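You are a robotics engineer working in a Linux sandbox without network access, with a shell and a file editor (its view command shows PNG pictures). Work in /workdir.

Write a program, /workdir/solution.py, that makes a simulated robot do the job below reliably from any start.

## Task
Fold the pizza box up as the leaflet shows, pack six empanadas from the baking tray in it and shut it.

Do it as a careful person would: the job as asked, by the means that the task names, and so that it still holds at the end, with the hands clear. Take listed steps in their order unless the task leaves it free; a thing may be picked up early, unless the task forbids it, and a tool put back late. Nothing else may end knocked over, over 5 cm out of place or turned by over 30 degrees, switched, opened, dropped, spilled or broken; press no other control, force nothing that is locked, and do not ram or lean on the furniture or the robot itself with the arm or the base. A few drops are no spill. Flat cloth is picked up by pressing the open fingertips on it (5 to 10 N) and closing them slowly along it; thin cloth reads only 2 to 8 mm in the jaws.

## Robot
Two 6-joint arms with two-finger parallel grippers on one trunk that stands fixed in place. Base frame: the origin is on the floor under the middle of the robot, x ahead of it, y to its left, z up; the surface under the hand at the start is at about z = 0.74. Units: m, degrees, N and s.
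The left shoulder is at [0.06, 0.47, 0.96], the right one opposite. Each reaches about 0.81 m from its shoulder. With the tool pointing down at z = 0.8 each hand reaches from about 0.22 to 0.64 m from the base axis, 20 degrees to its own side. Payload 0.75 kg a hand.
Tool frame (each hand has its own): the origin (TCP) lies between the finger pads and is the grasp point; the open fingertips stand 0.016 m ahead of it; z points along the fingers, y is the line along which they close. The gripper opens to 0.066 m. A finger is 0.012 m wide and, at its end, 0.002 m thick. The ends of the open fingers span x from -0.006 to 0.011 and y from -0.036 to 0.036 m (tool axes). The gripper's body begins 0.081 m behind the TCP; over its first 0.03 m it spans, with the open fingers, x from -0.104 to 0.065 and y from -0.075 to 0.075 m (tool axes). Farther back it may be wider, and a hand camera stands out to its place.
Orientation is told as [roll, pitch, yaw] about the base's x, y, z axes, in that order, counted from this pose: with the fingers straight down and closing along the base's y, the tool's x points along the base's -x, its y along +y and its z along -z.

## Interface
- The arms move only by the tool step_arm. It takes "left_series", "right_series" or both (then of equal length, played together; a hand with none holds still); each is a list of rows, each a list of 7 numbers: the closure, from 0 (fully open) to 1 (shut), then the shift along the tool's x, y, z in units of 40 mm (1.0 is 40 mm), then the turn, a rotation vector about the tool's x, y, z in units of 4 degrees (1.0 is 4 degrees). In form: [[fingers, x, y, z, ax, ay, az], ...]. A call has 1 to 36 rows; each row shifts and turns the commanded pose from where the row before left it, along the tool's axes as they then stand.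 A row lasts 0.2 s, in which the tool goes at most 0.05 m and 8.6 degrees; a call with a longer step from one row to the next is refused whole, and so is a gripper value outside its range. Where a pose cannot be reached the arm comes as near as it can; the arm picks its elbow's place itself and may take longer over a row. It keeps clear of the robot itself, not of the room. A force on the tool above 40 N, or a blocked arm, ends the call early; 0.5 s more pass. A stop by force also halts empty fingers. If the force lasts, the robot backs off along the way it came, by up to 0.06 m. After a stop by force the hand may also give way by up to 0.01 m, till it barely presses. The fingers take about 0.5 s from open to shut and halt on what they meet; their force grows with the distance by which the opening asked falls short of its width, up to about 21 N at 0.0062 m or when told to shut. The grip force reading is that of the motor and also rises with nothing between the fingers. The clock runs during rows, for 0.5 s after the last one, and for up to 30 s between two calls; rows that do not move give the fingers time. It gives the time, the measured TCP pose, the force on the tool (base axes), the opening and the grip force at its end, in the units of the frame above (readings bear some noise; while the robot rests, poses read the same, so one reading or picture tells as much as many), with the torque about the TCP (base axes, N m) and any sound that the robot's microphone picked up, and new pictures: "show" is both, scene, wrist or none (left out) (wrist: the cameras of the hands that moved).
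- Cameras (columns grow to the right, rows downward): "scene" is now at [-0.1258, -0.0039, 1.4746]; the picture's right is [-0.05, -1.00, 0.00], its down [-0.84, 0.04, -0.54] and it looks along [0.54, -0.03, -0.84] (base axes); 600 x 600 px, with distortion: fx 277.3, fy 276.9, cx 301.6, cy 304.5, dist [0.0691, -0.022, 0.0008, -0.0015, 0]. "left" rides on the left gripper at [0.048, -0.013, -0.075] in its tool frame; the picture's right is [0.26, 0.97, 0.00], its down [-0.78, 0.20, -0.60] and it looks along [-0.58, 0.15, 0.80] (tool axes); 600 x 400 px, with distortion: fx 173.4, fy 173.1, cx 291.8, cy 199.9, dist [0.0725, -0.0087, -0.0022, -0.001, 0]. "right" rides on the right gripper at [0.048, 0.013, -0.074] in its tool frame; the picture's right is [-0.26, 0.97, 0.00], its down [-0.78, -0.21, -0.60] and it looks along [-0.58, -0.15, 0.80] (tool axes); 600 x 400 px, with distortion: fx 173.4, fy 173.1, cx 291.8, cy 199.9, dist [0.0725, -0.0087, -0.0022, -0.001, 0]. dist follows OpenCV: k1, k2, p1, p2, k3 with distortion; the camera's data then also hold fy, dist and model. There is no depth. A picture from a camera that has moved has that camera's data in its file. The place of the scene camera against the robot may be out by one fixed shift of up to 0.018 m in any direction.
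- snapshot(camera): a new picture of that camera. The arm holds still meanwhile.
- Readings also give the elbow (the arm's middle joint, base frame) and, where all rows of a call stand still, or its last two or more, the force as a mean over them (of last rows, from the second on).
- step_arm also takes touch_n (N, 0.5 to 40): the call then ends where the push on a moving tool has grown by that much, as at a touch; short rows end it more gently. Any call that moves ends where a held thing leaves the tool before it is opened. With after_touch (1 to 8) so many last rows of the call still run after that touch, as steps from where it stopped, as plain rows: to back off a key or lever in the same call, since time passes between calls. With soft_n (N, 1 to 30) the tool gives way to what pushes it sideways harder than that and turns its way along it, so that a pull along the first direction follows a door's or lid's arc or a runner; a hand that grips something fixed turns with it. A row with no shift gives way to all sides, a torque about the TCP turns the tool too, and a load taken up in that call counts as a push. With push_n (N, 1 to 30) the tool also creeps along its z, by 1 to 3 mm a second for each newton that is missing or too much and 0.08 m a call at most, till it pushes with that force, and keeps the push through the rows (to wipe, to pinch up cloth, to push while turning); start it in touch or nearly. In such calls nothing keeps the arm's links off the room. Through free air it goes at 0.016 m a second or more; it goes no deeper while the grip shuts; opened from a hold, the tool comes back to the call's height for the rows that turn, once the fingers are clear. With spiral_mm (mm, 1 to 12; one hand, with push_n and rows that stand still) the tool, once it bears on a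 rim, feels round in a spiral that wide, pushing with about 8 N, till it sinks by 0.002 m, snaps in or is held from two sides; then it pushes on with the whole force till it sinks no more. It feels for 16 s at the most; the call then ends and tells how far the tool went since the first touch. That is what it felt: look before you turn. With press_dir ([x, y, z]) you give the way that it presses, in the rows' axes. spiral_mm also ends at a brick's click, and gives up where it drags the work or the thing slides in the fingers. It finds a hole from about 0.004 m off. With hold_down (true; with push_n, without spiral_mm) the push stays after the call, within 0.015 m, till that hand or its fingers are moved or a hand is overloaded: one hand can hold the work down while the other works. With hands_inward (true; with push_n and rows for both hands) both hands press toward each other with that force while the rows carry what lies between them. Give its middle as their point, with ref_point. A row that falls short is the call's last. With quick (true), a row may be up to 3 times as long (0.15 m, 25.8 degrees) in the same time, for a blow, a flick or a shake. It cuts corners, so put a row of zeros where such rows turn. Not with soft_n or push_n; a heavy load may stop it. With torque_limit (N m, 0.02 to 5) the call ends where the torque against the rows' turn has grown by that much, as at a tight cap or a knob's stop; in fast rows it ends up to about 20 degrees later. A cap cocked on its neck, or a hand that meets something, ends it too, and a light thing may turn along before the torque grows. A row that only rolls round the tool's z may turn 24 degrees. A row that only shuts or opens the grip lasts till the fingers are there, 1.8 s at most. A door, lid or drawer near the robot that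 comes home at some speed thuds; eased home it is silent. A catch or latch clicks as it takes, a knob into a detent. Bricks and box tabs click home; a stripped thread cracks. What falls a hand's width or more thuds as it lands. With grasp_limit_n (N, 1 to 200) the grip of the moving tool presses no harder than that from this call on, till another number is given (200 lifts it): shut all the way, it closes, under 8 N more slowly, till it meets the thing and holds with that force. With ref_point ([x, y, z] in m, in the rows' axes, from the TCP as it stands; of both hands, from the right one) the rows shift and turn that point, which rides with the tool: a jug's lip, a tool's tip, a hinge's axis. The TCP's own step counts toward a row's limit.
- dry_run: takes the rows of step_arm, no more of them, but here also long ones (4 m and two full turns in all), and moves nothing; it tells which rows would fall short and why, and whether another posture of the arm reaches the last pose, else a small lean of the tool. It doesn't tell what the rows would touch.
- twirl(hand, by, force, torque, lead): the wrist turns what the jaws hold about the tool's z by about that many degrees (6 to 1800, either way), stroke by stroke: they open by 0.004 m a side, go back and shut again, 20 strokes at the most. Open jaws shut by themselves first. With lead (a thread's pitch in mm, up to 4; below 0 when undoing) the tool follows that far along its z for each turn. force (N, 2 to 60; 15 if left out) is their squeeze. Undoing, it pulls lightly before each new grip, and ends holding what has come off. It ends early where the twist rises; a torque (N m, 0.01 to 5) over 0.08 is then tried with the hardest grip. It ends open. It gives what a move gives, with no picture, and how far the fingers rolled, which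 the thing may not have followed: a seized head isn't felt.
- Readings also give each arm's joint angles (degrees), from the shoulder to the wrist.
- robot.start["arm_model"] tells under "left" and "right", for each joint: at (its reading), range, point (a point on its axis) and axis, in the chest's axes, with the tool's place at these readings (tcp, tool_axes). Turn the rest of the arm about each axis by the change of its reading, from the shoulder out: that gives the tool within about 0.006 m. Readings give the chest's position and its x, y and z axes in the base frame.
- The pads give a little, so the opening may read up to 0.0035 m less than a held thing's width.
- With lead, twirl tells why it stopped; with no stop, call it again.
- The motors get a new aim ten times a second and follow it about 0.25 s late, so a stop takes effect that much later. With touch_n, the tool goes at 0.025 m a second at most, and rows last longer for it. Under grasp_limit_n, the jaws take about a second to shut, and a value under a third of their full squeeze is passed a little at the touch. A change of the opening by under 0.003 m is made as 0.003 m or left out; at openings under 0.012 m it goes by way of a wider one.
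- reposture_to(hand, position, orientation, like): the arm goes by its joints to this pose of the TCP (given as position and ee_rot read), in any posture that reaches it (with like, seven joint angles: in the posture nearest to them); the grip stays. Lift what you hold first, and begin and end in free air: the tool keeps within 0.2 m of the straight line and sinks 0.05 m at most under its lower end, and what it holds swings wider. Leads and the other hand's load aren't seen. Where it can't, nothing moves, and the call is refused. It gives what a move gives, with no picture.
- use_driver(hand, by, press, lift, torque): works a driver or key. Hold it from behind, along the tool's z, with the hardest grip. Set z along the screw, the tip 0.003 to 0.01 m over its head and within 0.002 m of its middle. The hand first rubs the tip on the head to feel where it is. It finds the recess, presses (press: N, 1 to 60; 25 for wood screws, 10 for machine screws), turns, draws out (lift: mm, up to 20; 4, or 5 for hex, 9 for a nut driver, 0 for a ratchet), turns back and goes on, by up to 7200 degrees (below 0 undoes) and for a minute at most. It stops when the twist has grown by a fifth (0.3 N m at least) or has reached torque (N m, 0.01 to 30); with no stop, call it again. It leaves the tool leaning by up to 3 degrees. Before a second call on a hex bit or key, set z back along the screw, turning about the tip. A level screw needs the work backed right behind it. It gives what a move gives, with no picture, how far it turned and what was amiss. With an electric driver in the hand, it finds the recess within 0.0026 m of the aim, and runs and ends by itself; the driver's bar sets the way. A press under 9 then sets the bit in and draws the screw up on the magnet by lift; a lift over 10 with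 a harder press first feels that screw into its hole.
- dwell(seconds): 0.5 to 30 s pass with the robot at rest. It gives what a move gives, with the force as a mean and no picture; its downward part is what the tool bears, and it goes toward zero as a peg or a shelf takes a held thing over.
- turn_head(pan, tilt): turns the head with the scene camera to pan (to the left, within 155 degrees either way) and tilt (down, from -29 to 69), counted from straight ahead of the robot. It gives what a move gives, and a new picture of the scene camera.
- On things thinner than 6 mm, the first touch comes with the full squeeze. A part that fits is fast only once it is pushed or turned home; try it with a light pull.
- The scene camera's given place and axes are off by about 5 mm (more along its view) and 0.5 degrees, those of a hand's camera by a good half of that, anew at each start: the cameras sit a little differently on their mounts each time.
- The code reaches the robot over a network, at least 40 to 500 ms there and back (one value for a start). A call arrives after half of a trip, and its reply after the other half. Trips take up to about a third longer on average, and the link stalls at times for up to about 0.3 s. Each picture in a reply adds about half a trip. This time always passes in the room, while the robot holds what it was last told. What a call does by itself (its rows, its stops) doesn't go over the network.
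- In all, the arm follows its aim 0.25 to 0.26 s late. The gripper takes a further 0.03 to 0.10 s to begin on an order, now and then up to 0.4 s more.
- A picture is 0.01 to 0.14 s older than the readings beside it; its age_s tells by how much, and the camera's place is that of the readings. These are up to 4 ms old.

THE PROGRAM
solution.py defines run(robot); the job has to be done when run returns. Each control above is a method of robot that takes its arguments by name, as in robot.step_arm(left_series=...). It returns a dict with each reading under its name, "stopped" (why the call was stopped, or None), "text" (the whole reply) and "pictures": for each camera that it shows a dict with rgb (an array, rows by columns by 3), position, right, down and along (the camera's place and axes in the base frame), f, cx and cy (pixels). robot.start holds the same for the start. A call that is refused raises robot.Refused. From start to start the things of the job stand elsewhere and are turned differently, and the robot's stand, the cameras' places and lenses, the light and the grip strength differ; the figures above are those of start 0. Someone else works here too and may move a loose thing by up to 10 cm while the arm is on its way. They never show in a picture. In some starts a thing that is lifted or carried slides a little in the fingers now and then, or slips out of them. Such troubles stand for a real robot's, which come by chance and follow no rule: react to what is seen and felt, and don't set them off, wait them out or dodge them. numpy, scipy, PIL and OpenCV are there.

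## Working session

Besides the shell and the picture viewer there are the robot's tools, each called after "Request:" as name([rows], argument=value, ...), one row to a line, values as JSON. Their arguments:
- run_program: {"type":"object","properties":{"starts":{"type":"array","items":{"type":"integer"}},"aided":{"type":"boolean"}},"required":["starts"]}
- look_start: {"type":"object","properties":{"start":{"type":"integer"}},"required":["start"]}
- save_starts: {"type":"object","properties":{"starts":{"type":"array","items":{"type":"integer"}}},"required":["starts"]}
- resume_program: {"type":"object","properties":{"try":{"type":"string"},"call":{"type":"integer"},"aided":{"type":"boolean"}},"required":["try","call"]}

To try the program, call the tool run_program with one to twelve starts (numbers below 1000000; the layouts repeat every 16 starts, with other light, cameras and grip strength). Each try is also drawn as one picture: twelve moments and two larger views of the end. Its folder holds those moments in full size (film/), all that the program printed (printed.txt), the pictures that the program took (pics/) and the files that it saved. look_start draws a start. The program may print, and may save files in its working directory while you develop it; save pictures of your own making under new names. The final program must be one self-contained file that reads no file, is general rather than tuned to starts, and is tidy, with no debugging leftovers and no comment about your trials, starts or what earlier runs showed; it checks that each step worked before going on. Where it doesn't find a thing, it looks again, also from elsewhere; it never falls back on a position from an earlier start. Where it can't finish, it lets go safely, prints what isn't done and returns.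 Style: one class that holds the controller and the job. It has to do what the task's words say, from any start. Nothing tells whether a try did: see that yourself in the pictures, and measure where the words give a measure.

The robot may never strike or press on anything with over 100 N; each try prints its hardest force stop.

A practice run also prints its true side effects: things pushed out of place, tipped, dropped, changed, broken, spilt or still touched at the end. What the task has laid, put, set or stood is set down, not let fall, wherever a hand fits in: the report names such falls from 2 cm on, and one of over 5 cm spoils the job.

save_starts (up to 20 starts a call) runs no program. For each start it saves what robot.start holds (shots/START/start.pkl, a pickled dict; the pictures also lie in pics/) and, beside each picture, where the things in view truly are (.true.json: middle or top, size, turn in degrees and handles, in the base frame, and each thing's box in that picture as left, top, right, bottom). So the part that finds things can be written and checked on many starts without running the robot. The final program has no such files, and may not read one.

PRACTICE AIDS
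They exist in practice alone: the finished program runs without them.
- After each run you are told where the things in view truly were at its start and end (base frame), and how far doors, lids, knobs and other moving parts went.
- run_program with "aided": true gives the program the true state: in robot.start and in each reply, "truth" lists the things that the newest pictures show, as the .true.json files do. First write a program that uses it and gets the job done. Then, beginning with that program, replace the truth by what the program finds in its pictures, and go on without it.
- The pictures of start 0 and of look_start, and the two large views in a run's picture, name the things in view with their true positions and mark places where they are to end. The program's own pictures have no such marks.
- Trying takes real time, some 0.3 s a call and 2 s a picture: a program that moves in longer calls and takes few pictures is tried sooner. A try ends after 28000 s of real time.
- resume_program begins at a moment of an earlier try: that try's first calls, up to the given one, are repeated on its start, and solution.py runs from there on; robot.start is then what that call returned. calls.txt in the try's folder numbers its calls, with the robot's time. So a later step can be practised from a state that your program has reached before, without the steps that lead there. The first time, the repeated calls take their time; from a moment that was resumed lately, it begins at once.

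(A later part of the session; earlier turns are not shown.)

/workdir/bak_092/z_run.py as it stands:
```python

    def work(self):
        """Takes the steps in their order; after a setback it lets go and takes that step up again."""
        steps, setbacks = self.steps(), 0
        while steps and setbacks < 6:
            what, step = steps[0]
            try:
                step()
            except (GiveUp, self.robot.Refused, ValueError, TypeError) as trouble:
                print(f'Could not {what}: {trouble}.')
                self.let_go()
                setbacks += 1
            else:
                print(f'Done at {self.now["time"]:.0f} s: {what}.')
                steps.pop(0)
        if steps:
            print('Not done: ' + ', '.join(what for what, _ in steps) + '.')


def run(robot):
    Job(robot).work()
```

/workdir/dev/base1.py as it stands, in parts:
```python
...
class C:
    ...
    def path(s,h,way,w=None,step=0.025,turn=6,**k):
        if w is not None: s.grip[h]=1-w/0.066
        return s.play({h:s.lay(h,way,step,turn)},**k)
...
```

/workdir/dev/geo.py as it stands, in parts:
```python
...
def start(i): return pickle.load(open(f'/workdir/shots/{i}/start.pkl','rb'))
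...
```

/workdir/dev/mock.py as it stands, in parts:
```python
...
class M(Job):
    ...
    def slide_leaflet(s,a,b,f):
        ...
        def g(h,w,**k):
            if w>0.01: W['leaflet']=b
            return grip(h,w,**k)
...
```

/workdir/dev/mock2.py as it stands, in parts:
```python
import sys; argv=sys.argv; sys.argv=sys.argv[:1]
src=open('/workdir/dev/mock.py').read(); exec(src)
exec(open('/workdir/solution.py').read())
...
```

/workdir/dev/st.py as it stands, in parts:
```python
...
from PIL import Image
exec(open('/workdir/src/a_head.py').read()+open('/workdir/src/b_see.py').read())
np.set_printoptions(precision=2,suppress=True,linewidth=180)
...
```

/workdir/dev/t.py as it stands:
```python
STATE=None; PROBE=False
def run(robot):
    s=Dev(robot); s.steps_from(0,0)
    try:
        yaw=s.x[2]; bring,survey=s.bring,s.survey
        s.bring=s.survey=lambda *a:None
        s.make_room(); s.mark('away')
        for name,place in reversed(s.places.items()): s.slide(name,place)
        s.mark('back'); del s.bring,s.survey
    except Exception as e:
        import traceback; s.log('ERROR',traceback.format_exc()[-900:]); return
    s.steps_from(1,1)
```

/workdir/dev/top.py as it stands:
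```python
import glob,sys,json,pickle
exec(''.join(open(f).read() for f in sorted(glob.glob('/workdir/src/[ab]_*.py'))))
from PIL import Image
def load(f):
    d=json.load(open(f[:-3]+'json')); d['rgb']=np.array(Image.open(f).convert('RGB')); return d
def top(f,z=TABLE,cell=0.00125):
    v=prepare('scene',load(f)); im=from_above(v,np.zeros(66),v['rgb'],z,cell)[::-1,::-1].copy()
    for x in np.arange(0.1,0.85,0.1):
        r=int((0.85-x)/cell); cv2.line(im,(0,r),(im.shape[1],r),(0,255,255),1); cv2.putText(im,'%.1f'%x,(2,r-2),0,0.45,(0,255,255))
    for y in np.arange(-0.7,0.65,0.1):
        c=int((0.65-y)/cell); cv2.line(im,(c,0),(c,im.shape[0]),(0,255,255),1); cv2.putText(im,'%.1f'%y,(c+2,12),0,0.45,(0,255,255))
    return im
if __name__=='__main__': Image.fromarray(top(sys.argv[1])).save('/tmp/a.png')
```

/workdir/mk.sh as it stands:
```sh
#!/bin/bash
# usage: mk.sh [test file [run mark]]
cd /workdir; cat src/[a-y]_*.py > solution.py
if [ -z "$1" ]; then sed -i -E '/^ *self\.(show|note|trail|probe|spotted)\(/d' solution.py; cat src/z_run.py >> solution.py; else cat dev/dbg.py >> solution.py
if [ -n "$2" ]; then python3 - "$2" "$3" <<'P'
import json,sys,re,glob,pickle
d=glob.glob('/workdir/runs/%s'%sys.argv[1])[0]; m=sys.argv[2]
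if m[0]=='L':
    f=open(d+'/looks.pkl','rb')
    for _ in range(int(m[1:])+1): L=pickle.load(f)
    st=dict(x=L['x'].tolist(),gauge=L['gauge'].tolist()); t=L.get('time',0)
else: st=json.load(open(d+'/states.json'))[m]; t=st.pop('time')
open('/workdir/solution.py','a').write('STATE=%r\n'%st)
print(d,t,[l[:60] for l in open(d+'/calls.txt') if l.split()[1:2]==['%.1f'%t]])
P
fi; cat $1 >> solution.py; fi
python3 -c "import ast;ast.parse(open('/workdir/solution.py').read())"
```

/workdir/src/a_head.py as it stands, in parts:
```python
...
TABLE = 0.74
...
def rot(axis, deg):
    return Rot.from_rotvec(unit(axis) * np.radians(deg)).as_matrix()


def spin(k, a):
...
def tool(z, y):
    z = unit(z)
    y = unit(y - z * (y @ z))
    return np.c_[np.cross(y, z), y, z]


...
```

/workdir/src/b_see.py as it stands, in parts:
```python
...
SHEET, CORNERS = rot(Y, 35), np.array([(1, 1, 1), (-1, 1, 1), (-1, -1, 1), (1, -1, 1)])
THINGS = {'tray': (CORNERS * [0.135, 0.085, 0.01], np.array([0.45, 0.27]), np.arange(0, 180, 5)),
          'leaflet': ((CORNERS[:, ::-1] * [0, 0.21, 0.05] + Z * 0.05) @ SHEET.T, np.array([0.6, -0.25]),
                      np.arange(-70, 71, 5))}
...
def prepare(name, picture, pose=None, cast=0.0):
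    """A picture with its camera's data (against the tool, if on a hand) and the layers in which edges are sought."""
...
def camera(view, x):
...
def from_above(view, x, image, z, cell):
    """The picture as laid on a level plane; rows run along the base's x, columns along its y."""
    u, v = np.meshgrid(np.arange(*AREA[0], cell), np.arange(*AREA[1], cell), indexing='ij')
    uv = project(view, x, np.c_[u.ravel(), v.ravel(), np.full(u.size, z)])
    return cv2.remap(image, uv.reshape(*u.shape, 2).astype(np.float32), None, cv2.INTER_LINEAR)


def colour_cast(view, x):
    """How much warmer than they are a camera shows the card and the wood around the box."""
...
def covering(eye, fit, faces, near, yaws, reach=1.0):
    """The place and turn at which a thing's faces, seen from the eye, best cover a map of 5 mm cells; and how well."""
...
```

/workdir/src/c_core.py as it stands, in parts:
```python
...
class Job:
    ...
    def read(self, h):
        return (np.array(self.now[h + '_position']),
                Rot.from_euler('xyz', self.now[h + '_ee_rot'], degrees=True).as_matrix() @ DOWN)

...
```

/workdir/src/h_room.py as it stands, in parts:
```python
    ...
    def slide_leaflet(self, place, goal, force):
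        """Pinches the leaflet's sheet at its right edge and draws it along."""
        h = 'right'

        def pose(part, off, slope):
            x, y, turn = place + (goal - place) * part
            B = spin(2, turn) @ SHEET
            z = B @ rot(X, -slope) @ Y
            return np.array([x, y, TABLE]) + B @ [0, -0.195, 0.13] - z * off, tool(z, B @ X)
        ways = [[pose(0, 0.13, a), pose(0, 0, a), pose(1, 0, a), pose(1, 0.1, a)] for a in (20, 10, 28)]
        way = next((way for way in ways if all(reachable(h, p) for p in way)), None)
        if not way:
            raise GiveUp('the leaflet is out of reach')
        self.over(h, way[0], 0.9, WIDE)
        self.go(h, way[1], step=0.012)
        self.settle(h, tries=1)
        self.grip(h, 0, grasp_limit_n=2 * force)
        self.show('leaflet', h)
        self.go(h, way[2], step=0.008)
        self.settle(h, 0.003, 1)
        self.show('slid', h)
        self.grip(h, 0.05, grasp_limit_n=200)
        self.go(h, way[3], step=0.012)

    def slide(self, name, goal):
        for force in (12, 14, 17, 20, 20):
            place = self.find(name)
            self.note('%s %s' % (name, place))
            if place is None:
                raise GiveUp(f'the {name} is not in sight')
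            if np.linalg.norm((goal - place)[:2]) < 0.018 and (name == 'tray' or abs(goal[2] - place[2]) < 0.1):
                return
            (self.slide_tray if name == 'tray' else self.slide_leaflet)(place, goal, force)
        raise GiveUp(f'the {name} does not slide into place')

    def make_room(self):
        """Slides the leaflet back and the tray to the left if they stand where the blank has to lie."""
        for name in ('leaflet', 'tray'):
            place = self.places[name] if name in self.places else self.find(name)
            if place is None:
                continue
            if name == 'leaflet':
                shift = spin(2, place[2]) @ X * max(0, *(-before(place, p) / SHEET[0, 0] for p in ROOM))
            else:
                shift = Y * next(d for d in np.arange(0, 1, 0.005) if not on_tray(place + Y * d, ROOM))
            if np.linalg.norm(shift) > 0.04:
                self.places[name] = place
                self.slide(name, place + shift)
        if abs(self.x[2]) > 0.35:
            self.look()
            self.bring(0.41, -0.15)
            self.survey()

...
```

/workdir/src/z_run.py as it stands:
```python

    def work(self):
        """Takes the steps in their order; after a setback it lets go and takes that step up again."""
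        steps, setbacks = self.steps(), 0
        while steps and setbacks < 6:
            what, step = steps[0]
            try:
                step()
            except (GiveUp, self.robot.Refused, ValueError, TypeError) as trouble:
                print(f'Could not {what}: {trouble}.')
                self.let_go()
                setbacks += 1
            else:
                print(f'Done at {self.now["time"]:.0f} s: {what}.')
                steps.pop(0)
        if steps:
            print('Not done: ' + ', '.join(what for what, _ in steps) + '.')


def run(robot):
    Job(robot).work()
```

```bash
cd /workdir; cat > /tmp/s.py <<'P'
import sys,json; sys.path.insert(0,'dev')
from top import *
d='runs/096_start65'; st=json.load(open(d+'/states.json'))['0']; x=np.array(st['x'])
ims=[]
for f in ('064','065'):
    v=prepare('scene',load(d+'/pics/%s_scene.png'%f),None,np.median(st['casts']['scene']))
    name='leaflet'
    layers, (face, near, turns) = np.dstack([v['layers'][..., 0], v['warm']]), THINGS[name]
    grey, warm = from_above(v, x, layers, TABLE, 0.005).transpose(2, 0, 1)
    wood, eye = (warm > 0.25) & (grey > 4), camera(v, x)[0]
    pale = (warm < 0.25) & (grey > np.median(grey[wood]) + (0.25 if name == 'leaflet' else -0.3))
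    fit = np.where(pale | (warm > np.median(warm[wood]) + 0.2), 1, -1); fit[:40]=0
    print(covering(eye, fit, [face], near, np.radians(turns), 0.38), covering(eye, fit, [face], np.array([0.5,-0.355]), np.radians(turns), 0.05))
    ims.append(np.hstack([from_above(v,x,v['rgb'],TABLE,0.005),np.dstack([(fit+1)*127]*3).astype(np.uint8)])[::-1,::-1])
Image.fromarray(np.vstack(ims)).resize((1120,640),0).save('/tmp/a.png')
P
python3 /tmp/s.py; python3 -c "
import pickle;s=pickle.load(open('shots/1/start.pkl','rb'));print([j['range'] for j in s['arm_model']['right']['joints']] if 'joints' in s['arm_model']['right'] else s['arm_model']['right'])"
```

```text
(array([ 0.505     , -0.355     , -0.78539816]), np.float32(0.39038238)) (array([ 0.51      , -0.35      , -0.78539816]), np.float32(0.41620055))
(array([ 0.68      , -0.515     ,  0.26179939]), np.float32(0.38775223)) (array([ 0.51      , -0.35      , -0.78539816]), np.float32(0.40874714))
{'at': [42.7, 16.72, 0.0, 85.16, -0.01, 79.42, 42.42], 'range': [[-175.0, 175.0], [-104.0, 70.0], [0.0, 0.0], [2.0, 178.0], [-175.0, 175.0], [-105.0, 126.0], [-175.0, 175.0]], 'point': [[0.06, -0.47, -0.048], [0.06, -0.47, 0.0], [0.06, -0.47, 0.0], [0.1653, -0.3728, 0.2702], [0.3092, -0.2401, 0.229], [0.3811, -0.1737, 0.2085], [0.3794, -0.1753, 0.1037]], 'axis': [[0.0, 0.0, 1.0], [-0.6781, 0.735, 0.0], [0.0, 0.0, 0.0], [-0.6781, 0.735, 0.0], [0.7192, 0.6636, -0.2058], [-0.6781, 0.735, -0.0001], [-0.0165, -0.0154, -0.9997]], 'slides': [False, False, False, False, False, False, False], 'tcp': [0.3779, -0.1768, 0.0088], 'tool_axes': [[-0.9999, -0.0039, 0.0158], [-0.0041, 0.9999, -0.0153], [-0.0158, -0.0154, -0.9998]]}
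```

View /tmp/a.png

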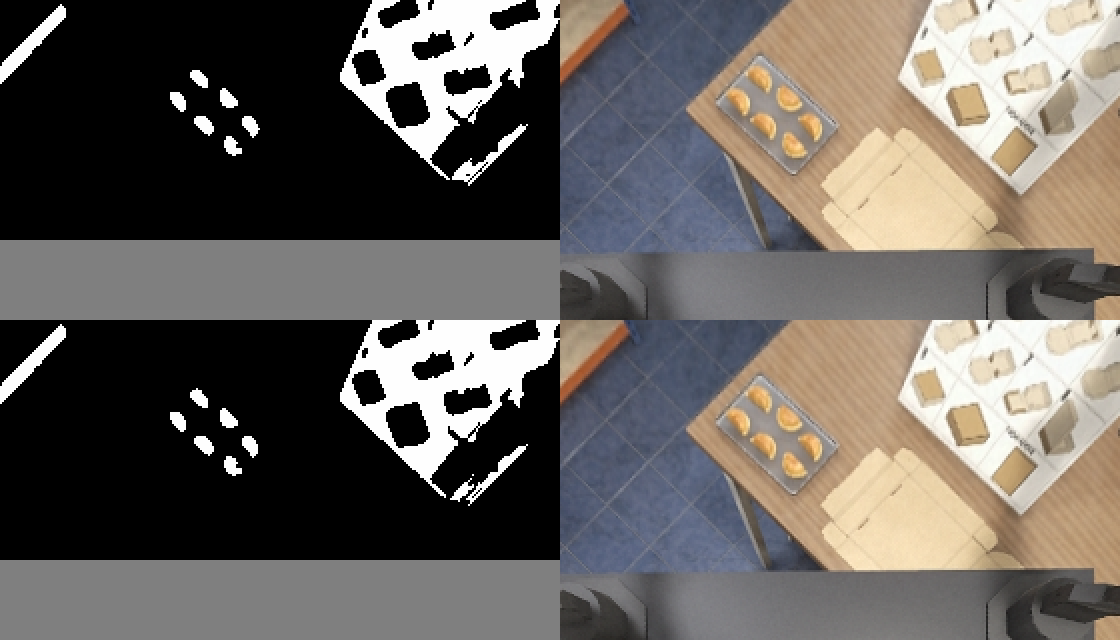

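```bash
cd /workdir; cat > dev/t_sight2.py <<'P'
import sys,glob,os,time
sys.path.insert(0,'dev')
from top import *
def prep(f,x=None,cast=None):
    pic=load(f); x0=np.r_[0.42,-0.1,np.zeros(64)] if x is None else x
    v=prepare('scene',pic,None,colour_cast(prepare('scene',pic),x0) if cast is None else cast)
    layers=np.dstack([v['layers'][..., 0], v['warm']])
    return f,from_above(v,x0,layers,TABLE,0.005).transpose(2,0,1),camera(v,x0)[0]
fs=[]
for d in sorted(glob.glob('runs/092_start*')+glob.glob('runs/090_start*')+glob.glob('runs/088_start*')):
    g=sorted(glob.glob(d+'/pics/*_scene.png'),key=lambda f:int(os.path.basename(f).split('_')[0]))
    if len(g)>3 and int(os.path.basename(g[2]).split('_')[0])<13: fs.append(g[2])
for d in sorted(glob.glob('runs/096_start*')):
    g=sorted(glob.glob(d+'/pics/*_scene.png'),key=lambda f:int(os.path.basename(f).split('_')[0])); fs+=[g[3],g[-1]]
def one(f):
    _,(grey,warm),eye=prep(f); out=[]
    wood=(warm>0.25)&(grey>4); near,turns=THINGS['leaflet'][1:]
    for hgt,k,th in ((0.05,1,0.25),(0.05,15,0.25),(0.1,15,0.25),(0.1,15,0.05)):
        face=(CORNERS[:, ::-1]*[0,0.21,hgt]+Z*hgt)@SHEET.T
        pale=((warm<0.25)&(grey>np.median(grey[wood])+th)).astype(np.uint8)
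        if k>1: pale=cv2.morphologyEx(pale,cv2.MORPH_CLOSE,cv2.getStructuringElement(cv2.MORPH_ELLIPSE,(k+4,k+4)))
        fit=np.where(pale>0,1,-1); fit[:40]=0
        res=[covering(eye,fit,[face],near,[np.radians(t)],0.38) for t in turns]
        b=max(res,key=lambda r:r[1]); o=max(r[1] for r in res if abs(r[0][2]-b[0][2])>0.4)
        out.append('(%3.0f %4.0f %3.0f) %.2f/%.2f'%(*b[0]*[1000,1000,57.3],b[1],o))
    return '%2d %-14s'%(int(f.split('start')[1].split('/')[0])%16,f[5:17])+'  '.join(out)
from multiprocessing import Pool
for r in sorted(Pool(4).map(one,fs)): print(r)
P
nproc; time python3 dev/t_sight2.py
```

```text
2
 0 090_start112  (705 -165  -5) 0.43/0.23  (705 -165  -5) 0.55/0.19  (705 -165  -5) 0.34/0.15  (705 -165  -5) 0.33/0.15
 0 092_start144  (685 -145  -5) 0.52/0.25  (685 -145  -5) 0.60/0.22  (685 -140  -5) 0.37/0.18  (680 -140  -5) 0.39/0.19
 1 096_start17/  (535 -375 -45) 0.39/0.30  (535 -375 -45) 0.49/0.29  (530 -375 -45) 0.39/0.29  (525 -380 -45) 0.41/0.30
 1 096_start17/  (745 -415 -40) 0.31/0.20  (670 -510 -40) 0.37/0.23  (670 -505 -40) 0.26/0.15  (665 -510 -40) 0.29/0.15
 1 096_start33/  (510 -355 -45) 0.46/0.29  (510 -355 -45) 0.50/0.32  (505 -360 -45) 0.42/0.31  (505 -355 -45) 0.41/0.32
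 1 096_start33/  (640 -490 -35) 0.35/0.22  (640 -490 -35) 0.43/0.23  (640 -490 -35) 0.30/0.16  (635 -485 -35) 0.30/0.17
 1 096_start49/  (505 -360 -45) 0.43/0.33  (505 -360 -45) 0.49/0.32  (505 -360 -45) 0.41/0.31  (505 -360 -45) 0.42/0.32
 1 096_start49/  (635 -485 -40) 0.33/0.22  (640 -490 -35) 0.40/0.22  (635 -485 -40) 0.28/0.16  (635 -485 -40) 0.31/0.17
 1 096_start65/  (525 -345 -45) 0.38/0.35  (525 -345 -45) 0.45/0.31  (520 -350 -45) 0.35/0.23  (520 -350 -45) 0.41/0.31
 1 096_start65/  (700 -510  15) 0.36/0.36  (525 -345 -45) 0.44/0.30  (520 -350 -45) 0.34/0.24  (520 -350 -45) 0.41/0.31
 2 088_start82/  (675 -115   0) 0.51/0.22  (680 -115   0) 0.60/0.21  (675 -115   0) 0.38/0.16  (670 -110   0) 0.38/0.16
 2 090_start114  (695 -120   0) 0.51/0.20  (695 -120   0) 0.63/0.19  (695 -120   0) 0.36/0.15  (690 -115   0) 0.35/0.15
 2 092_start146  (685 -110   0) 0.54/0.21  (685 -110   0) 0.64/0.19  (685 -110   0) 0.36/0.15  (680 -110   0) 0.37/0.15
 3 088_start83/  (630  -30   0) 0.48/0.24  (630  -30   0) 0.49/0.19  (630  -25   0) 0.38/0.19  (625  -25   0) 0.39/0.19
 3 090_start115  (620  -35   0) 0.51/0.25  (620  -35   0) 0.52/0.20  (620  -30   0) 0.41/0.20  (620  -30   0) 0.41/0.19
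 3 092_start147  (635  -20   0) 0.46/0.25  (635  -25   0) 0.52/0.21  (635  -20   0) 0.40/0.18  (630  -15   0) 0.38/0.18
 4 088_start100  (665  -30   0) 0.46/0.20  (665  -25   0) 0.53/0.20  (665  -25   0) 0.37/0.18  (660  -25   0) 0.36/0.18
 4 090_start116  (690  -40   0) 0.54/0.18  (690  -40   0) 0.63/0.19  (695  -40   0) 0.33/0.16  (690  -40   0) 0.34/0.16
 4 092_start148  (690  -40   0) 0.58/0.19  (690  -40   0) 0.67/0.19  (690  -35   0) 0.35/0.15  (685  -35   0) 0.36/0.15
 5 090_start117  (690  -50 -10) 0.49/0.25  (690  -50 -10) 0.55/0.20  (690  -50 -10) 0.36/0.20  (685  -55 -10) 0.36/0.20
 6 088_start102  (690   -5  -5) 0.47/0.23  (690   -5  -5) 0.56/0.20  (690    0 -10) 0.33/0.21  (685   -5  -5) 0.33/0.17
 6 090_start118  (690  -20  -5) 0.46/0.23  (690  -20  -5) 0.55/0.20  (695  -10 -10) 0.33/0.20  (690  -10 -10) 0.33/0.22
 6 092_start150  (690  -15  -5) 0.46/0.23  (690  -20  -5) 0.54/0.20  (690  -15 -10) 0.33/0.20  (690   -5 -10) 0.34/0.22
 7 088_start103  (625 -150  -5) 0.48/0.29  (620 -155   0) 0.50/0.25  (620 -155   0) 0.43/0.19  (615 -155   0) 0.43/0.19
 7 090_start119  (650 -170   0) 0.38/0.27  (650 -170   0) 0.47/0.23  (645 -165   0) 0.37/0.18  (645 -165   0) 0.37/0.18
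 7 092_start151  (635 -155   0) 0.48/0.25  (630 -155   0) 0.53/0.23  (630 -155   0) 0.44/0.18  (630 -155   0) 0.45/0.18
 8 090_start120  (680  -60 -10) 0.50/0.25  (680  -60 -10) 0.56/0.21  (680  -60 -10) 0.37/0.22  (675  -60 -10) 0.37/0.21
 8 092_start152  (700  -85 -10) 0.43/0.24  (700  -85 -10) 0.53/0.20  (700  -85 -10) 0.34/0.17  (700  -80 -10) 0.35/0.18
 9 088_start89/  (675  -65  -5) 0.52/0.24  (675  -65  -5) 0.60/0.20  (675  -65  -5) 0.38/0.21  (670  -65  -5) 0.38/0.20
 9 090_start121  (680  -65  -5) 0.54/0.24  (680  -65  -5) 0.63/0.20  (680  -65  -5) 0.39/0.20  (675  -65  -5) 0.38/0.19
10 088_start106  (635 -210  -5) 0.51/0.27  (635 -210  -5) 0.54/0.24  (630 -210  -5) 0.46/0.20  (630 -210  -5) 0.47/0.20
10 090_start122  (635 -210  -5) 0.50/0.29  (635 -210  -5) 0.53/0.24  (635 -215  -5) 0.44/0.19  (630 -215  -5) 0.45/0.21
10 092_start154  (630 -205  -5) 0.51/0.28  (630 -205  -5) 0.54/0.25  (630 -200  -5) 0.46/0.21  (625 -200  -5) 0.47/0.20
11 088_start91/  (670  -90  -5) 0.44/0.23  (670  -90  -5) 0.53/0.20  (665  -95   0) 0.35/0.16  (665  -85  -5) 0.35/0.19
12 088_start76/  (690 -180   0) 0.57/0.19  (690 -180   0) 0.68/0.19  (685 -175   0) 0.37/0.15  (685 -175   0) 0.37/0.15
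12 090_start124  (690 -180   0) 0.57/0.19  (690 -180   0) 0.69/0.19  (685 -180   0) 0.38/0.15  (680 -180   0) 0.37/0.15
12 092_start156  (690 -185   0) 0.53/0.20  (690 -190   0) 0.67/0.19  (685 -185   0) 0.36/0.15  (685 -185   0) 0.36/0.14
13 088_start109  (680   -5   0) 0.46/0.19  (680   -5   0) 0.56/0.20  (675   -5   0) 0.35/0.16  (675   -5   0) 0.35/0.16
13 092_start157  (670  -15   0) 0.44/0.20  (670  -15   0) 0.52/0.20  (665  -10   0) 0.35/0.17  (665  -10   0) 0.35/0.17
14 088_start94/  (675 -105 -10) 0.50/0.27  (675 -105 -10) 0.55/0.24  (675 -105 -10) 0.37/0.22  (670 -105 -10) 0.38/0.22
14 092_start158  (700 -115 -10) 0.42/0.26  (700 -115 -10) 0.52/0.22  (700 -115 -10) 0.34/0.18  (700 -115 -10) 0.34/0.18
15 088_start95/  (680  -90   0) 0.51/0.19  (680  -90   0) 0.61/0.19  (675  -90   0) 0.36/0.16  (675  -85   0) 0.36/0.16
15 090_start127  (690  -95   0) 0.52/0.20  (690  -95   0) 0.62/0.19  (685  -90   0) 0.34/0.15  (680  -90   0) 0.34/0.16
15 092_start159  (690  -80   0) 0.56/0.19  (690  -80   0) 0.65/0.18  (685  -75   0) 0.34/0.15  (680  -75   0) 0.34/0.16
real	0m14.135s
user	0m26.985s
sys	0m0.499s
```

```bash
cd /workdir; python3 - <<'P'
import sys; sys.path.insert(0,'dev'); from sub import sub
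sub('b_see.py','''    pale = (warm < 0.25) & (grey > np.median(grey[wood]) + (0.25 if name == 'leaflet' else -0.3))
    fit = np.where(pale | (warm > np.median(warm[wood]) + 0.2), 1, -1)
''','''    if name == 'leaflet':
        pale = ((warm < 0.25) & (grey > np.median(grey[wood]) + 0.25)).astype(np.uint8)
        pale = cv2.morphologyEx(pale, cv2.MORPH_CLOSE, cv2.getStructuringElement(cv2.MORPH_ELLIPSE, (19, 19)))
    else:
        pale = (warm < 0.25) & (grey > np.median(grey[wood]) - 0.3) | (warm > np.median(warm[wood]) + 0.2)
    fit = np.where(pale, 1, -1)
''')
sub('h_room.py','''        h = 'right'

        def pose(part, off, slope):
            x, y, turn = place + (goal - place) * part
            B = spin(2, turn) @ SHEET
            z = B @ rot(X, -slope) @ Y
            return np.array([x, y, TABLE]) + B @ [0, -0.195, 0.13] - z * off, tool(z, B @ X)
        ways = [[pose(0, 0.13, a), pose(0, 0, a), pose(1, 0, a), pose(1, 0.1, a)] for a in (20, 10, 28)]
''','''        h, lag = 'right', -0.5 * (goal - place) @ spin(2, place[2]) @ X

        def pose(where, off, slope, twist):
            B = spin(2, where[2] + twist) @ SHEET
            z = B @ rot(X, -slope) @ Y
            return np.r_[where[:2], TABLE] + spin(2, where[2]) @ SHEET @ [0, -0.195, 0.13] - z * off, tool(z, B @ X)
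        ways = [[pose(place, 0.1, a, twist), pose(place, 0, a, twist), pose(goal, 0, a, lag), pose(goal, 0.1, a, lag)]
                for twist in (0, -0.07, -0.14, -0.21) for a in (20, 10, 0)]
''')
sub('h_room.py',"< 0.018 and (name == 'tray' or abs(goal[2] - place[2]) < 0.1):","< 0.023 and (name == 'tray' or abs(goal[2] - place[2]) < 0.2):")
s=open('dev/mock.py').read()
s=s.replace("if w>0.01: W['leaflet']=b","if w>0.01: W['leaflet']=b+(np.array([0.008,0.003,0.1]) if b[0]>0.6 else 0)")
open('dev/mock.py','w').write(s)
P
python3 dev/mock.py 1; python3 dev/mock.py 0 2 3 4 5 6 7 8 9 10 11 12 13 14 15 | grep -v "near 0.168\|deck"
```

```text
leaflet [ 0.628 -0.48  -0.768]
tray [0.557 0.22  0.82 ]
tray [0.557 0.095 0.82 ]
leaflet [ 0.499 -0.356 -0.768]
1 calls 901 rows 4457 pics 216 {'right': 18, 'left': 19, 'scene': 4}
   survey>travel left deck [0.224 0.023 0.838]
   make_room>slide>slide_leaflet>slide_leaflet>g>grip right leaflet [ 0.55  -0.672  0.868] 9.0
   make_room>slide>slide_leaflet>slide_leaflet right leaflet [ 0.542 -0.685  0.873] 9.0
   front_ears>sweep near 0.168
0 calls 795 rows 3436 pics 178 {'right': 10, 'left': 10, 'scene': 2}
2 calls 794 rows 3397 pics 178 {'right': 10, 'left': 10, 'scene': 2}
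3 calls 811 rows 3479 pics 180 {'right': 10, 'left': 10, 'scene': 2}
4 calls 795 rows 3410 pics 178 {'right': 10, 'left': 10, 'scene': 2}
5 calls 795 rows 3493 pics 178 {'right': 10, 'left': 10, 'scene': 2}
6 calls 794 rows 3395 pics 178 {'right': 10, 'left': 10, 'scene': 2}
7 calls 812 rows 3458 pics 180 {'right': 10, 'left': 10, 'scene': 2}
8 calls 795 rows 3406 pics 178 {'right': 10, 'left': 10, 'scene': 2}
9 calls 795 rows 3410 pics 178 {'right': 10, 'left': 10, 'scene': 2}
10 calls 812 rows 3471 pics 180 {'right': 10, 'left': 10, 'scene': 2}
11 calls 794 rows 3486 pics 178 {'right': 10, 'left': 10, 'scene': 2}
12 calls 795 rows 3415 pics 178 {'right': 10, 'left': 10, 'scene': 2}
13 calls 795 rows 3439 pics 178 {'right': 10, 'left': 10, 'scene': 2}
14 calls 794 rows 3462 pics 178 {'right': 10, 'left': 10, 'scene': 2}
15 calls 795 rows 3452 pics 178 {'right': 10, 'left': 10, 'scene': 2}
```

```bash
cd /workdir; ./mk.sh dev/t.py
```

```text
(no output)
```

Request:
run_program(starts=[17,33,65], aided=true)

```text
start 17: the program ran to its end; ended at 586 s after 275 calls; force stops 0; side effects: empanada tray was pushed out of place; picture: runs/097_start17/film.png
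truly, at the start (base frame, m): pizza box middle [0.304, -0.234, 0.741], turned 135.0 degrees; empanada middle [0.584, 0.068, 0.757], turned 51.0 degrees; pizza box inside top [0.303, -0.235, 0.743], turned 135.0 degrees; empanada middle [0.588, 0.183, 0.757], turned -138.0 degrees; empanada middle [0.47, 0.058, 0.757], turned 44.0 degrees; empanada middle [0.643, 0.131, 0.757], turned -127.0 degrees; empanada middle [0.529, 0.121, 0.757], turned -130.0 degrees; empanada middle [0.525, 0.006, 0.757], turned -140.0 degrees; pizza box front wall middle [0.4, -0.137, 0.741], turned to -0.0 degrees (shut 90.0, open 0.0); pizza box wall top middle [0.42, -0.117, 0.741], turned to 0.0 degrees (shut 90.0, open 0.0); pizza box inner wall middle [0.439, -0.098, 0.741], turned to 0.0 degrees (shut 90.0, open 0.0); pizza box right front ear middle [0.308, -0.044, 0.741], turned to -0.0 degrees (shut 90.0, open 0.0); pizza box left front ear middle [0.494, -0.229, 0.741], turned to -0.0 degrees (shut 90.0, open 0.0); pizza box right side middle [0.211, -0.141, 0.741], turned to 0.0 degrees (shut 90.0, open 0.0); pizza box left side middle [0.397, -0.326, 0.741], turned to 0.0 degrees (shut 90.0, open 0.0); pizza box back wall middle [0.207, -0.33, 0.741], turned to -0.0 degrees (shut 90.0, open 0.0)
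truly, at the end (base frame, m): pizza box middle [0.41, -0.157, 0.742], turned 177.0 degrees; empanada middle [0.533, 0.235, 0.757], turned -135.0 degrees; pizza box inside top [0.41, -0.159, 0.743], turned 177.0 degrees; empanada middle [0.596, 0.292, 0.757], turned -142.0 degrees; empanada middle [0.47, 0.175, 0.757], turned 40.0 degrees; empanada middle [0.648, 0.236, 0.757], turned -131.0 degrees; empanada middle [0.522, 0.119, 0.757], turned -144.0 degrees; empanada middle [0.585, 0.177, 0.757], turned 47.0 degrees; pizza box lid flap middle [0.388, -0.55, 0.741], turned to 0.0 degrees (shut 90.0, open 0.0); pizza box right lid wing middle [0.274, -0.421, 0.742], turned to 0.0 degrees (shut 90.0, open 0.0); pizza box lid middle [0.395, -0.424, 0.741], turned to 0.0 degrees (shut 90.0, open 0.0); pizza box left lid wing middle [0.517, -0.434, 0.742], turned to 0.0 degrees (shut 90.0, open 0.0); pizza box back wall middle [0.403, -0.293, 0.741], turned to -0.0 degrees (shut 90.0, open 0.0); pizza box right back ear middle [0.272, -0.285, 0.742], turned to 0.3 degrees (shut 90.0, open 0.0); pizza box left back ear middle [0.534, -0.3, 0.742], turned to 0.3 degrees (shut 90.0, open 0.0); box leaflet middle [0.707, -0.551, 0.873], turned -132.0 degrees
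truly, parts that move: pizza box front wall turns from 90 (shut) to 0 (open) degrees: -0 at the start, -0 to 0.1 on the way, 0 at the end; pizza box wall top turns from 90 (shut) to 0 (open) degrees: 0 at the start, -0.2 to 0 on the way, -0.1 at the end; pizza box inner wall turns from 90 (shut) to 0 (open) degrees: 0 at the start, 0 to 0.2 on the way, 0 at the end; pizza box right front ear turns from 90 (shut) to 0 (open) degrees: -0 at the start, -0 to -0 on the way, 0 at the end; pizza box left front ear turns from 90 (shut) to 0 (open) degrees: -0 at the start, -0 to 0.2 on the way, 0.2 at the end; pizza box right side turns from 90 (shut) to 0 (open) degrees: 0 at the start, 0 to 0.2 on the way, 0.2 at the end; pizza box left side turns from 90 (shut) to 0 (open) degrees: 0 at the start, 0 to 0.2 on the way, 0.2 at the end; pizza box back wall turns from 90 (shut) to 0 (open) degrees: -0 at the start, -0 to 0.1 on the way, -0 at the end

start 33: the program ran to its end; ended at 627 s after 272 calls; force stops 1, the hardest at 40 N; side effects: empanada tray was pushed out of place; picture: runs/097_start33/film.png
truly, at the start (base frame, m): pizza box middle [0.304, -0.234, 0.741], turned 135.0 degrees; empanada middle [0.584, 0.068, 0.757], turned 51.0 degrees; pizza box inside top [0.303, -0.235, 0.743], turned 135.0 degrees; empanada middle [0.588, 0.183, 0.757], turned -138.0 degrees; empanada middle [0.47, 0.058, 0.757], turned 44.0 degrees; empanada middle [0.643, 0.131, 0.757], turned -127.0 degrees; empanada middle [0.529, 0.121, 0.757], turned -130.0 degrees; empanada middle [0.525, 0.006, 0.757], turned -140.0 degrees; pizza box right side middle [0.211, -0.141, 0.741], turned to 0.0 degrees (shut 90.0, open 0.0); pizza box right front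 ear middle [0.308, -0.044, 0.741], turned to -0.0 degrees (shut 90.0, open 0.0); pizza box front wall middle [0.4, -0.137, 0.741], turned to -0.0 degrees (shut 90.0, open 0.0); pizza box wall top middle [0.42, -0.117, 0.741], turned to 0.0 degrees (shut 90.0, open 0.0); pizza box inner wall middle [0.439, -0.098, 0.741], turned to 0.0 degrees (shut 90.0, open 0.0); pizza box back wall middle [0.207, -0.33, 0.741], turned to -0.0 degrees (shut 90.0, open 0.0); pizza box left side middle [0.397, -0.326, 0.741], turned to 0.0 degrees (shut 90.0, open 0.0); pizza box left front ear middle [0.494, -0.229, 0.741], turned to -0.0 degrees (shut 90.0, open 0.0)
truly, at the end (base frame, m): pizza box middle [0.41, -0.157, 0.742], turned 177.0 degrees; empanada middle [0.53, 0.244, 0.757], turned -135.0 degrees; pizza box inside top [0.409, -0.159, 0.743], turned 177.0 degrees; empanada middle [0.594, 0.294, 0.757], turned -141.0 degrees; empanada middle [0.47, 0.174, 0.757], turned 41.0 degrees; empanada middle [0.646, 0.239, 0.757], turned -130.0 degrees; empanada middle [0.523, 0.12, 0.757], turned -143.0 degrees; empanada middle [0.585, 0.179, 0.757], turned 48.0 degrees; pizza box lid flap middle [0.391, -0.55, 0.741], turned to 0.0 degrees (shut 90.0, open 0.0); pizza box right lid wing middle [0.275, -0.422, 0.742], turned to 0.0 degrees (shut 90.0, open 0.0); pizza box lid middle [0.397, -0.424, 0.741], turned to 0.0 degrees (shut 90.0, open 0.0); pizza box left lid wing middle [0.518, -0.433, 0.742], turned to 0.0 degrees (shut 90.0, open 0.0); pizza box right back ear middle [0.272, -0.286, 0.742], turned to 0.1 degrees (shut 90.0, open 0.0); pizza box back wall middle [0.403, -0.293, 0.742], turned to -0.0 degrees (shut 90.0, open 0.0); pizza box left back ear middle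 [0.534, -0.299, 0.742], turned to 0.2 degrees (shut 90.0, open 0.0); box leaflet middle [0.709, -0.557, 0.873], turned -134.0 degrees
truly, parts that move: pizza box right side turns from 90 (shut) to 0 (open) degrees: 0 at the start, 0 to 0.1 on the way, 0.1 at the end; pizza box right front ear turns from 90 (shut) to 0 (open) degrees: -0 at the start, -0 to -0 on the way, 0 at the end; pizza box front wall turns from 90 (shut) to 0 (open) degrees: -0 at the start, -0 to -0 on the way, -0 at the end; pizza box wall top turns from 90 (shut) to 0 (open) degrees: 0 at the start, -0.3 to 0 on the way, -0 at the end; pizza box inner wall turns from 90 (shut) to 0 (open) degrees: 0 at the start, 0 to 0.3 on the way, 0.1 at the end; pizza box back wall turns from 90 (shut) to 0 (open) degrees: -0 at the start, -0 to 0.1 on the way, -0 at the end; pizza box left side turns from 90 (shut) to 0 (open) degrees: 0 at the start, 0 to 0.1 on the way, 0.1 at the end; pizza box left front ear turns from 90 (shut) to 0 (open) degrees: -0 at the start, -0 to 0.1 on the way, 0.1 at the end

start 65: the program ran to its end; ended at 640 s after 303 calls; force stops 1, the hardest at 40 N; side effects: empanada tray was pushed out of place; picture: runs/097_start65/film.png
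truly, at the start (base frame, m): pizza box middle [0.304, -0.234, 0.741], turned 135.0 degrees; empanada middle [0.584, 0.068, 0.757], turned 51.0 degrees; pizza box inside top [0.303, -0.235, 0.743], turned 135.0 degrees; empanada middle [0.588, 0.183, 0.757], turned -138.0 degrees; empanada middle [0.47, 0.058, 0.757], turned 44.0 degrees; empanada middle [0.643, 0.131, 0.757], turned -127.0 degrees; empanada middle [0.529, 0.121, 0.757], turned -130.0 degrees; empanada middle [0.525, 0.006, 0.757], turned -140.0 degrees; pizza box front wall middle [0.4, -0.137, 0.741], turned to -0.0 degrees (shut 90.0, open 0.0); pizza box right front ear middle [0.308, -0.044, 0.741], turned to -0.0 degrees (shut 90.0, open 0.0); baking tray middle [0.557, 0.095, 0.746], turned 137.0 degrees; pizza box wall top middle [0.42, -0.117, 0.741], turned to 0.0 degrees (shut 90.0, open 0.0); pizza box right side middle [0.211, -0.141, 0.741], turned to 0.0 degrees (shut 90.0, open 0.0); pizza box inner wall middle [0.439, -0.098, 0.741], turned to 0.0 degrees (shut 90.0, open 0.0); pizza box left front ear middle [0.494, -0.229, 0.741], turned to -0.0 degrees (shut 90.0, open 0.0); pizza box left side middle [0.397, -0.326, 0.741], turned to 0.0 degrees (shut 90.0, open 0.0)
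truly, at the end (base frame, m): pizza box middle [0.407, -0.153, 0.742], turned 178.0 degrees; empanada middle [0.586, 0.182, 0.757], turned 47.0 degrees; pizza box inside top [0.407, -0.155, 0.743], turned 178.0 degrees; empanada middle [0.597, 0.297, 0.757], turned -142.0 degrees; empanada middle [0.472, 0.179, 0.757], turned 40.0 degrees; empanada middle [0.649, 0.241, 0.757], turned -131.0 degrees; empanada middle [0.534, 0.238, 0.757], turned -134.0 degrees; empanada middle [0.524, 0.123, 0.757], turned -144.0 degrees; pizza box lid flap middle [0.393, -0.547, 0.741], turned to 0.0 degrees (shut 90.0, open 0.0); pizza box right lid wing middle [0.276, -0.42, 0.742], turned to 0.0 degrees (shut 90.0, open 0.0); pizza box lid middle [0.398, -0.42, 0.741], turned to 0.0 degrees (shut 90.0, open 0.0); pizza box left lid wing middle [0.519, -0.428, 0.742], turned to 0.0 degrees (shut 90.0, open 0.0); pizza box right back ear middle [0.271, -0.284, 0.742], turned to 0.1 degrees (shut 90.0, open 0.0); pizza box back wall middle [0.402, -0.289, 0.742], turned to -0.0 degrees (shut 90.0, open 0.0); pizza box left back ear middle [0.533, -0.294, 0.742], turned to 0.2 degrees (shut 90.0, open 0.0); box leaflet middle [0.708, -0.545, 0.873], turned -131.0 degrees
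truly, parts that move: pizza box front wall turns from 90 (shut) to 0 (open) degrees: -0 at the start, -0 to 0.2 on the way, -0 at the end; pizza box right front ear turns from 90 (shut) to 0 (open) degrees: -0 at the start, -0 to -0 on the way, 0 at the end; pizza box wall top turns from 90 (shut) to 0 (open) degrees: 0 at the start, -0.3 to 0 on the way, -0.1 at the end; pizza box right side turns from 90 (shut) to 0 (open) degrees: 0 at the start, 0 to 0.1 on the way, 0.1 at the end; pizza box inner wall turns from 90 (shut) to 0 (open) degrees: 0 at the start, 0 to 0.3 on the way, 0.1 at the end; pizza box left front ear turns from 90 (shut) to 0 (open) degrees: -0 at the start, -0 to 0.1 on the way, 0.1 at the end; pizza box left side turns from 90 (shut) to 0 (open) degrees: 0 at the start, 0 to 0.2 on the way, 0.2 at the end; pizza box back wall turns from 90 (shut) to 0 (open) degrees: -0 at the start, -0 to 0.1 on the way, -0 at the end
```

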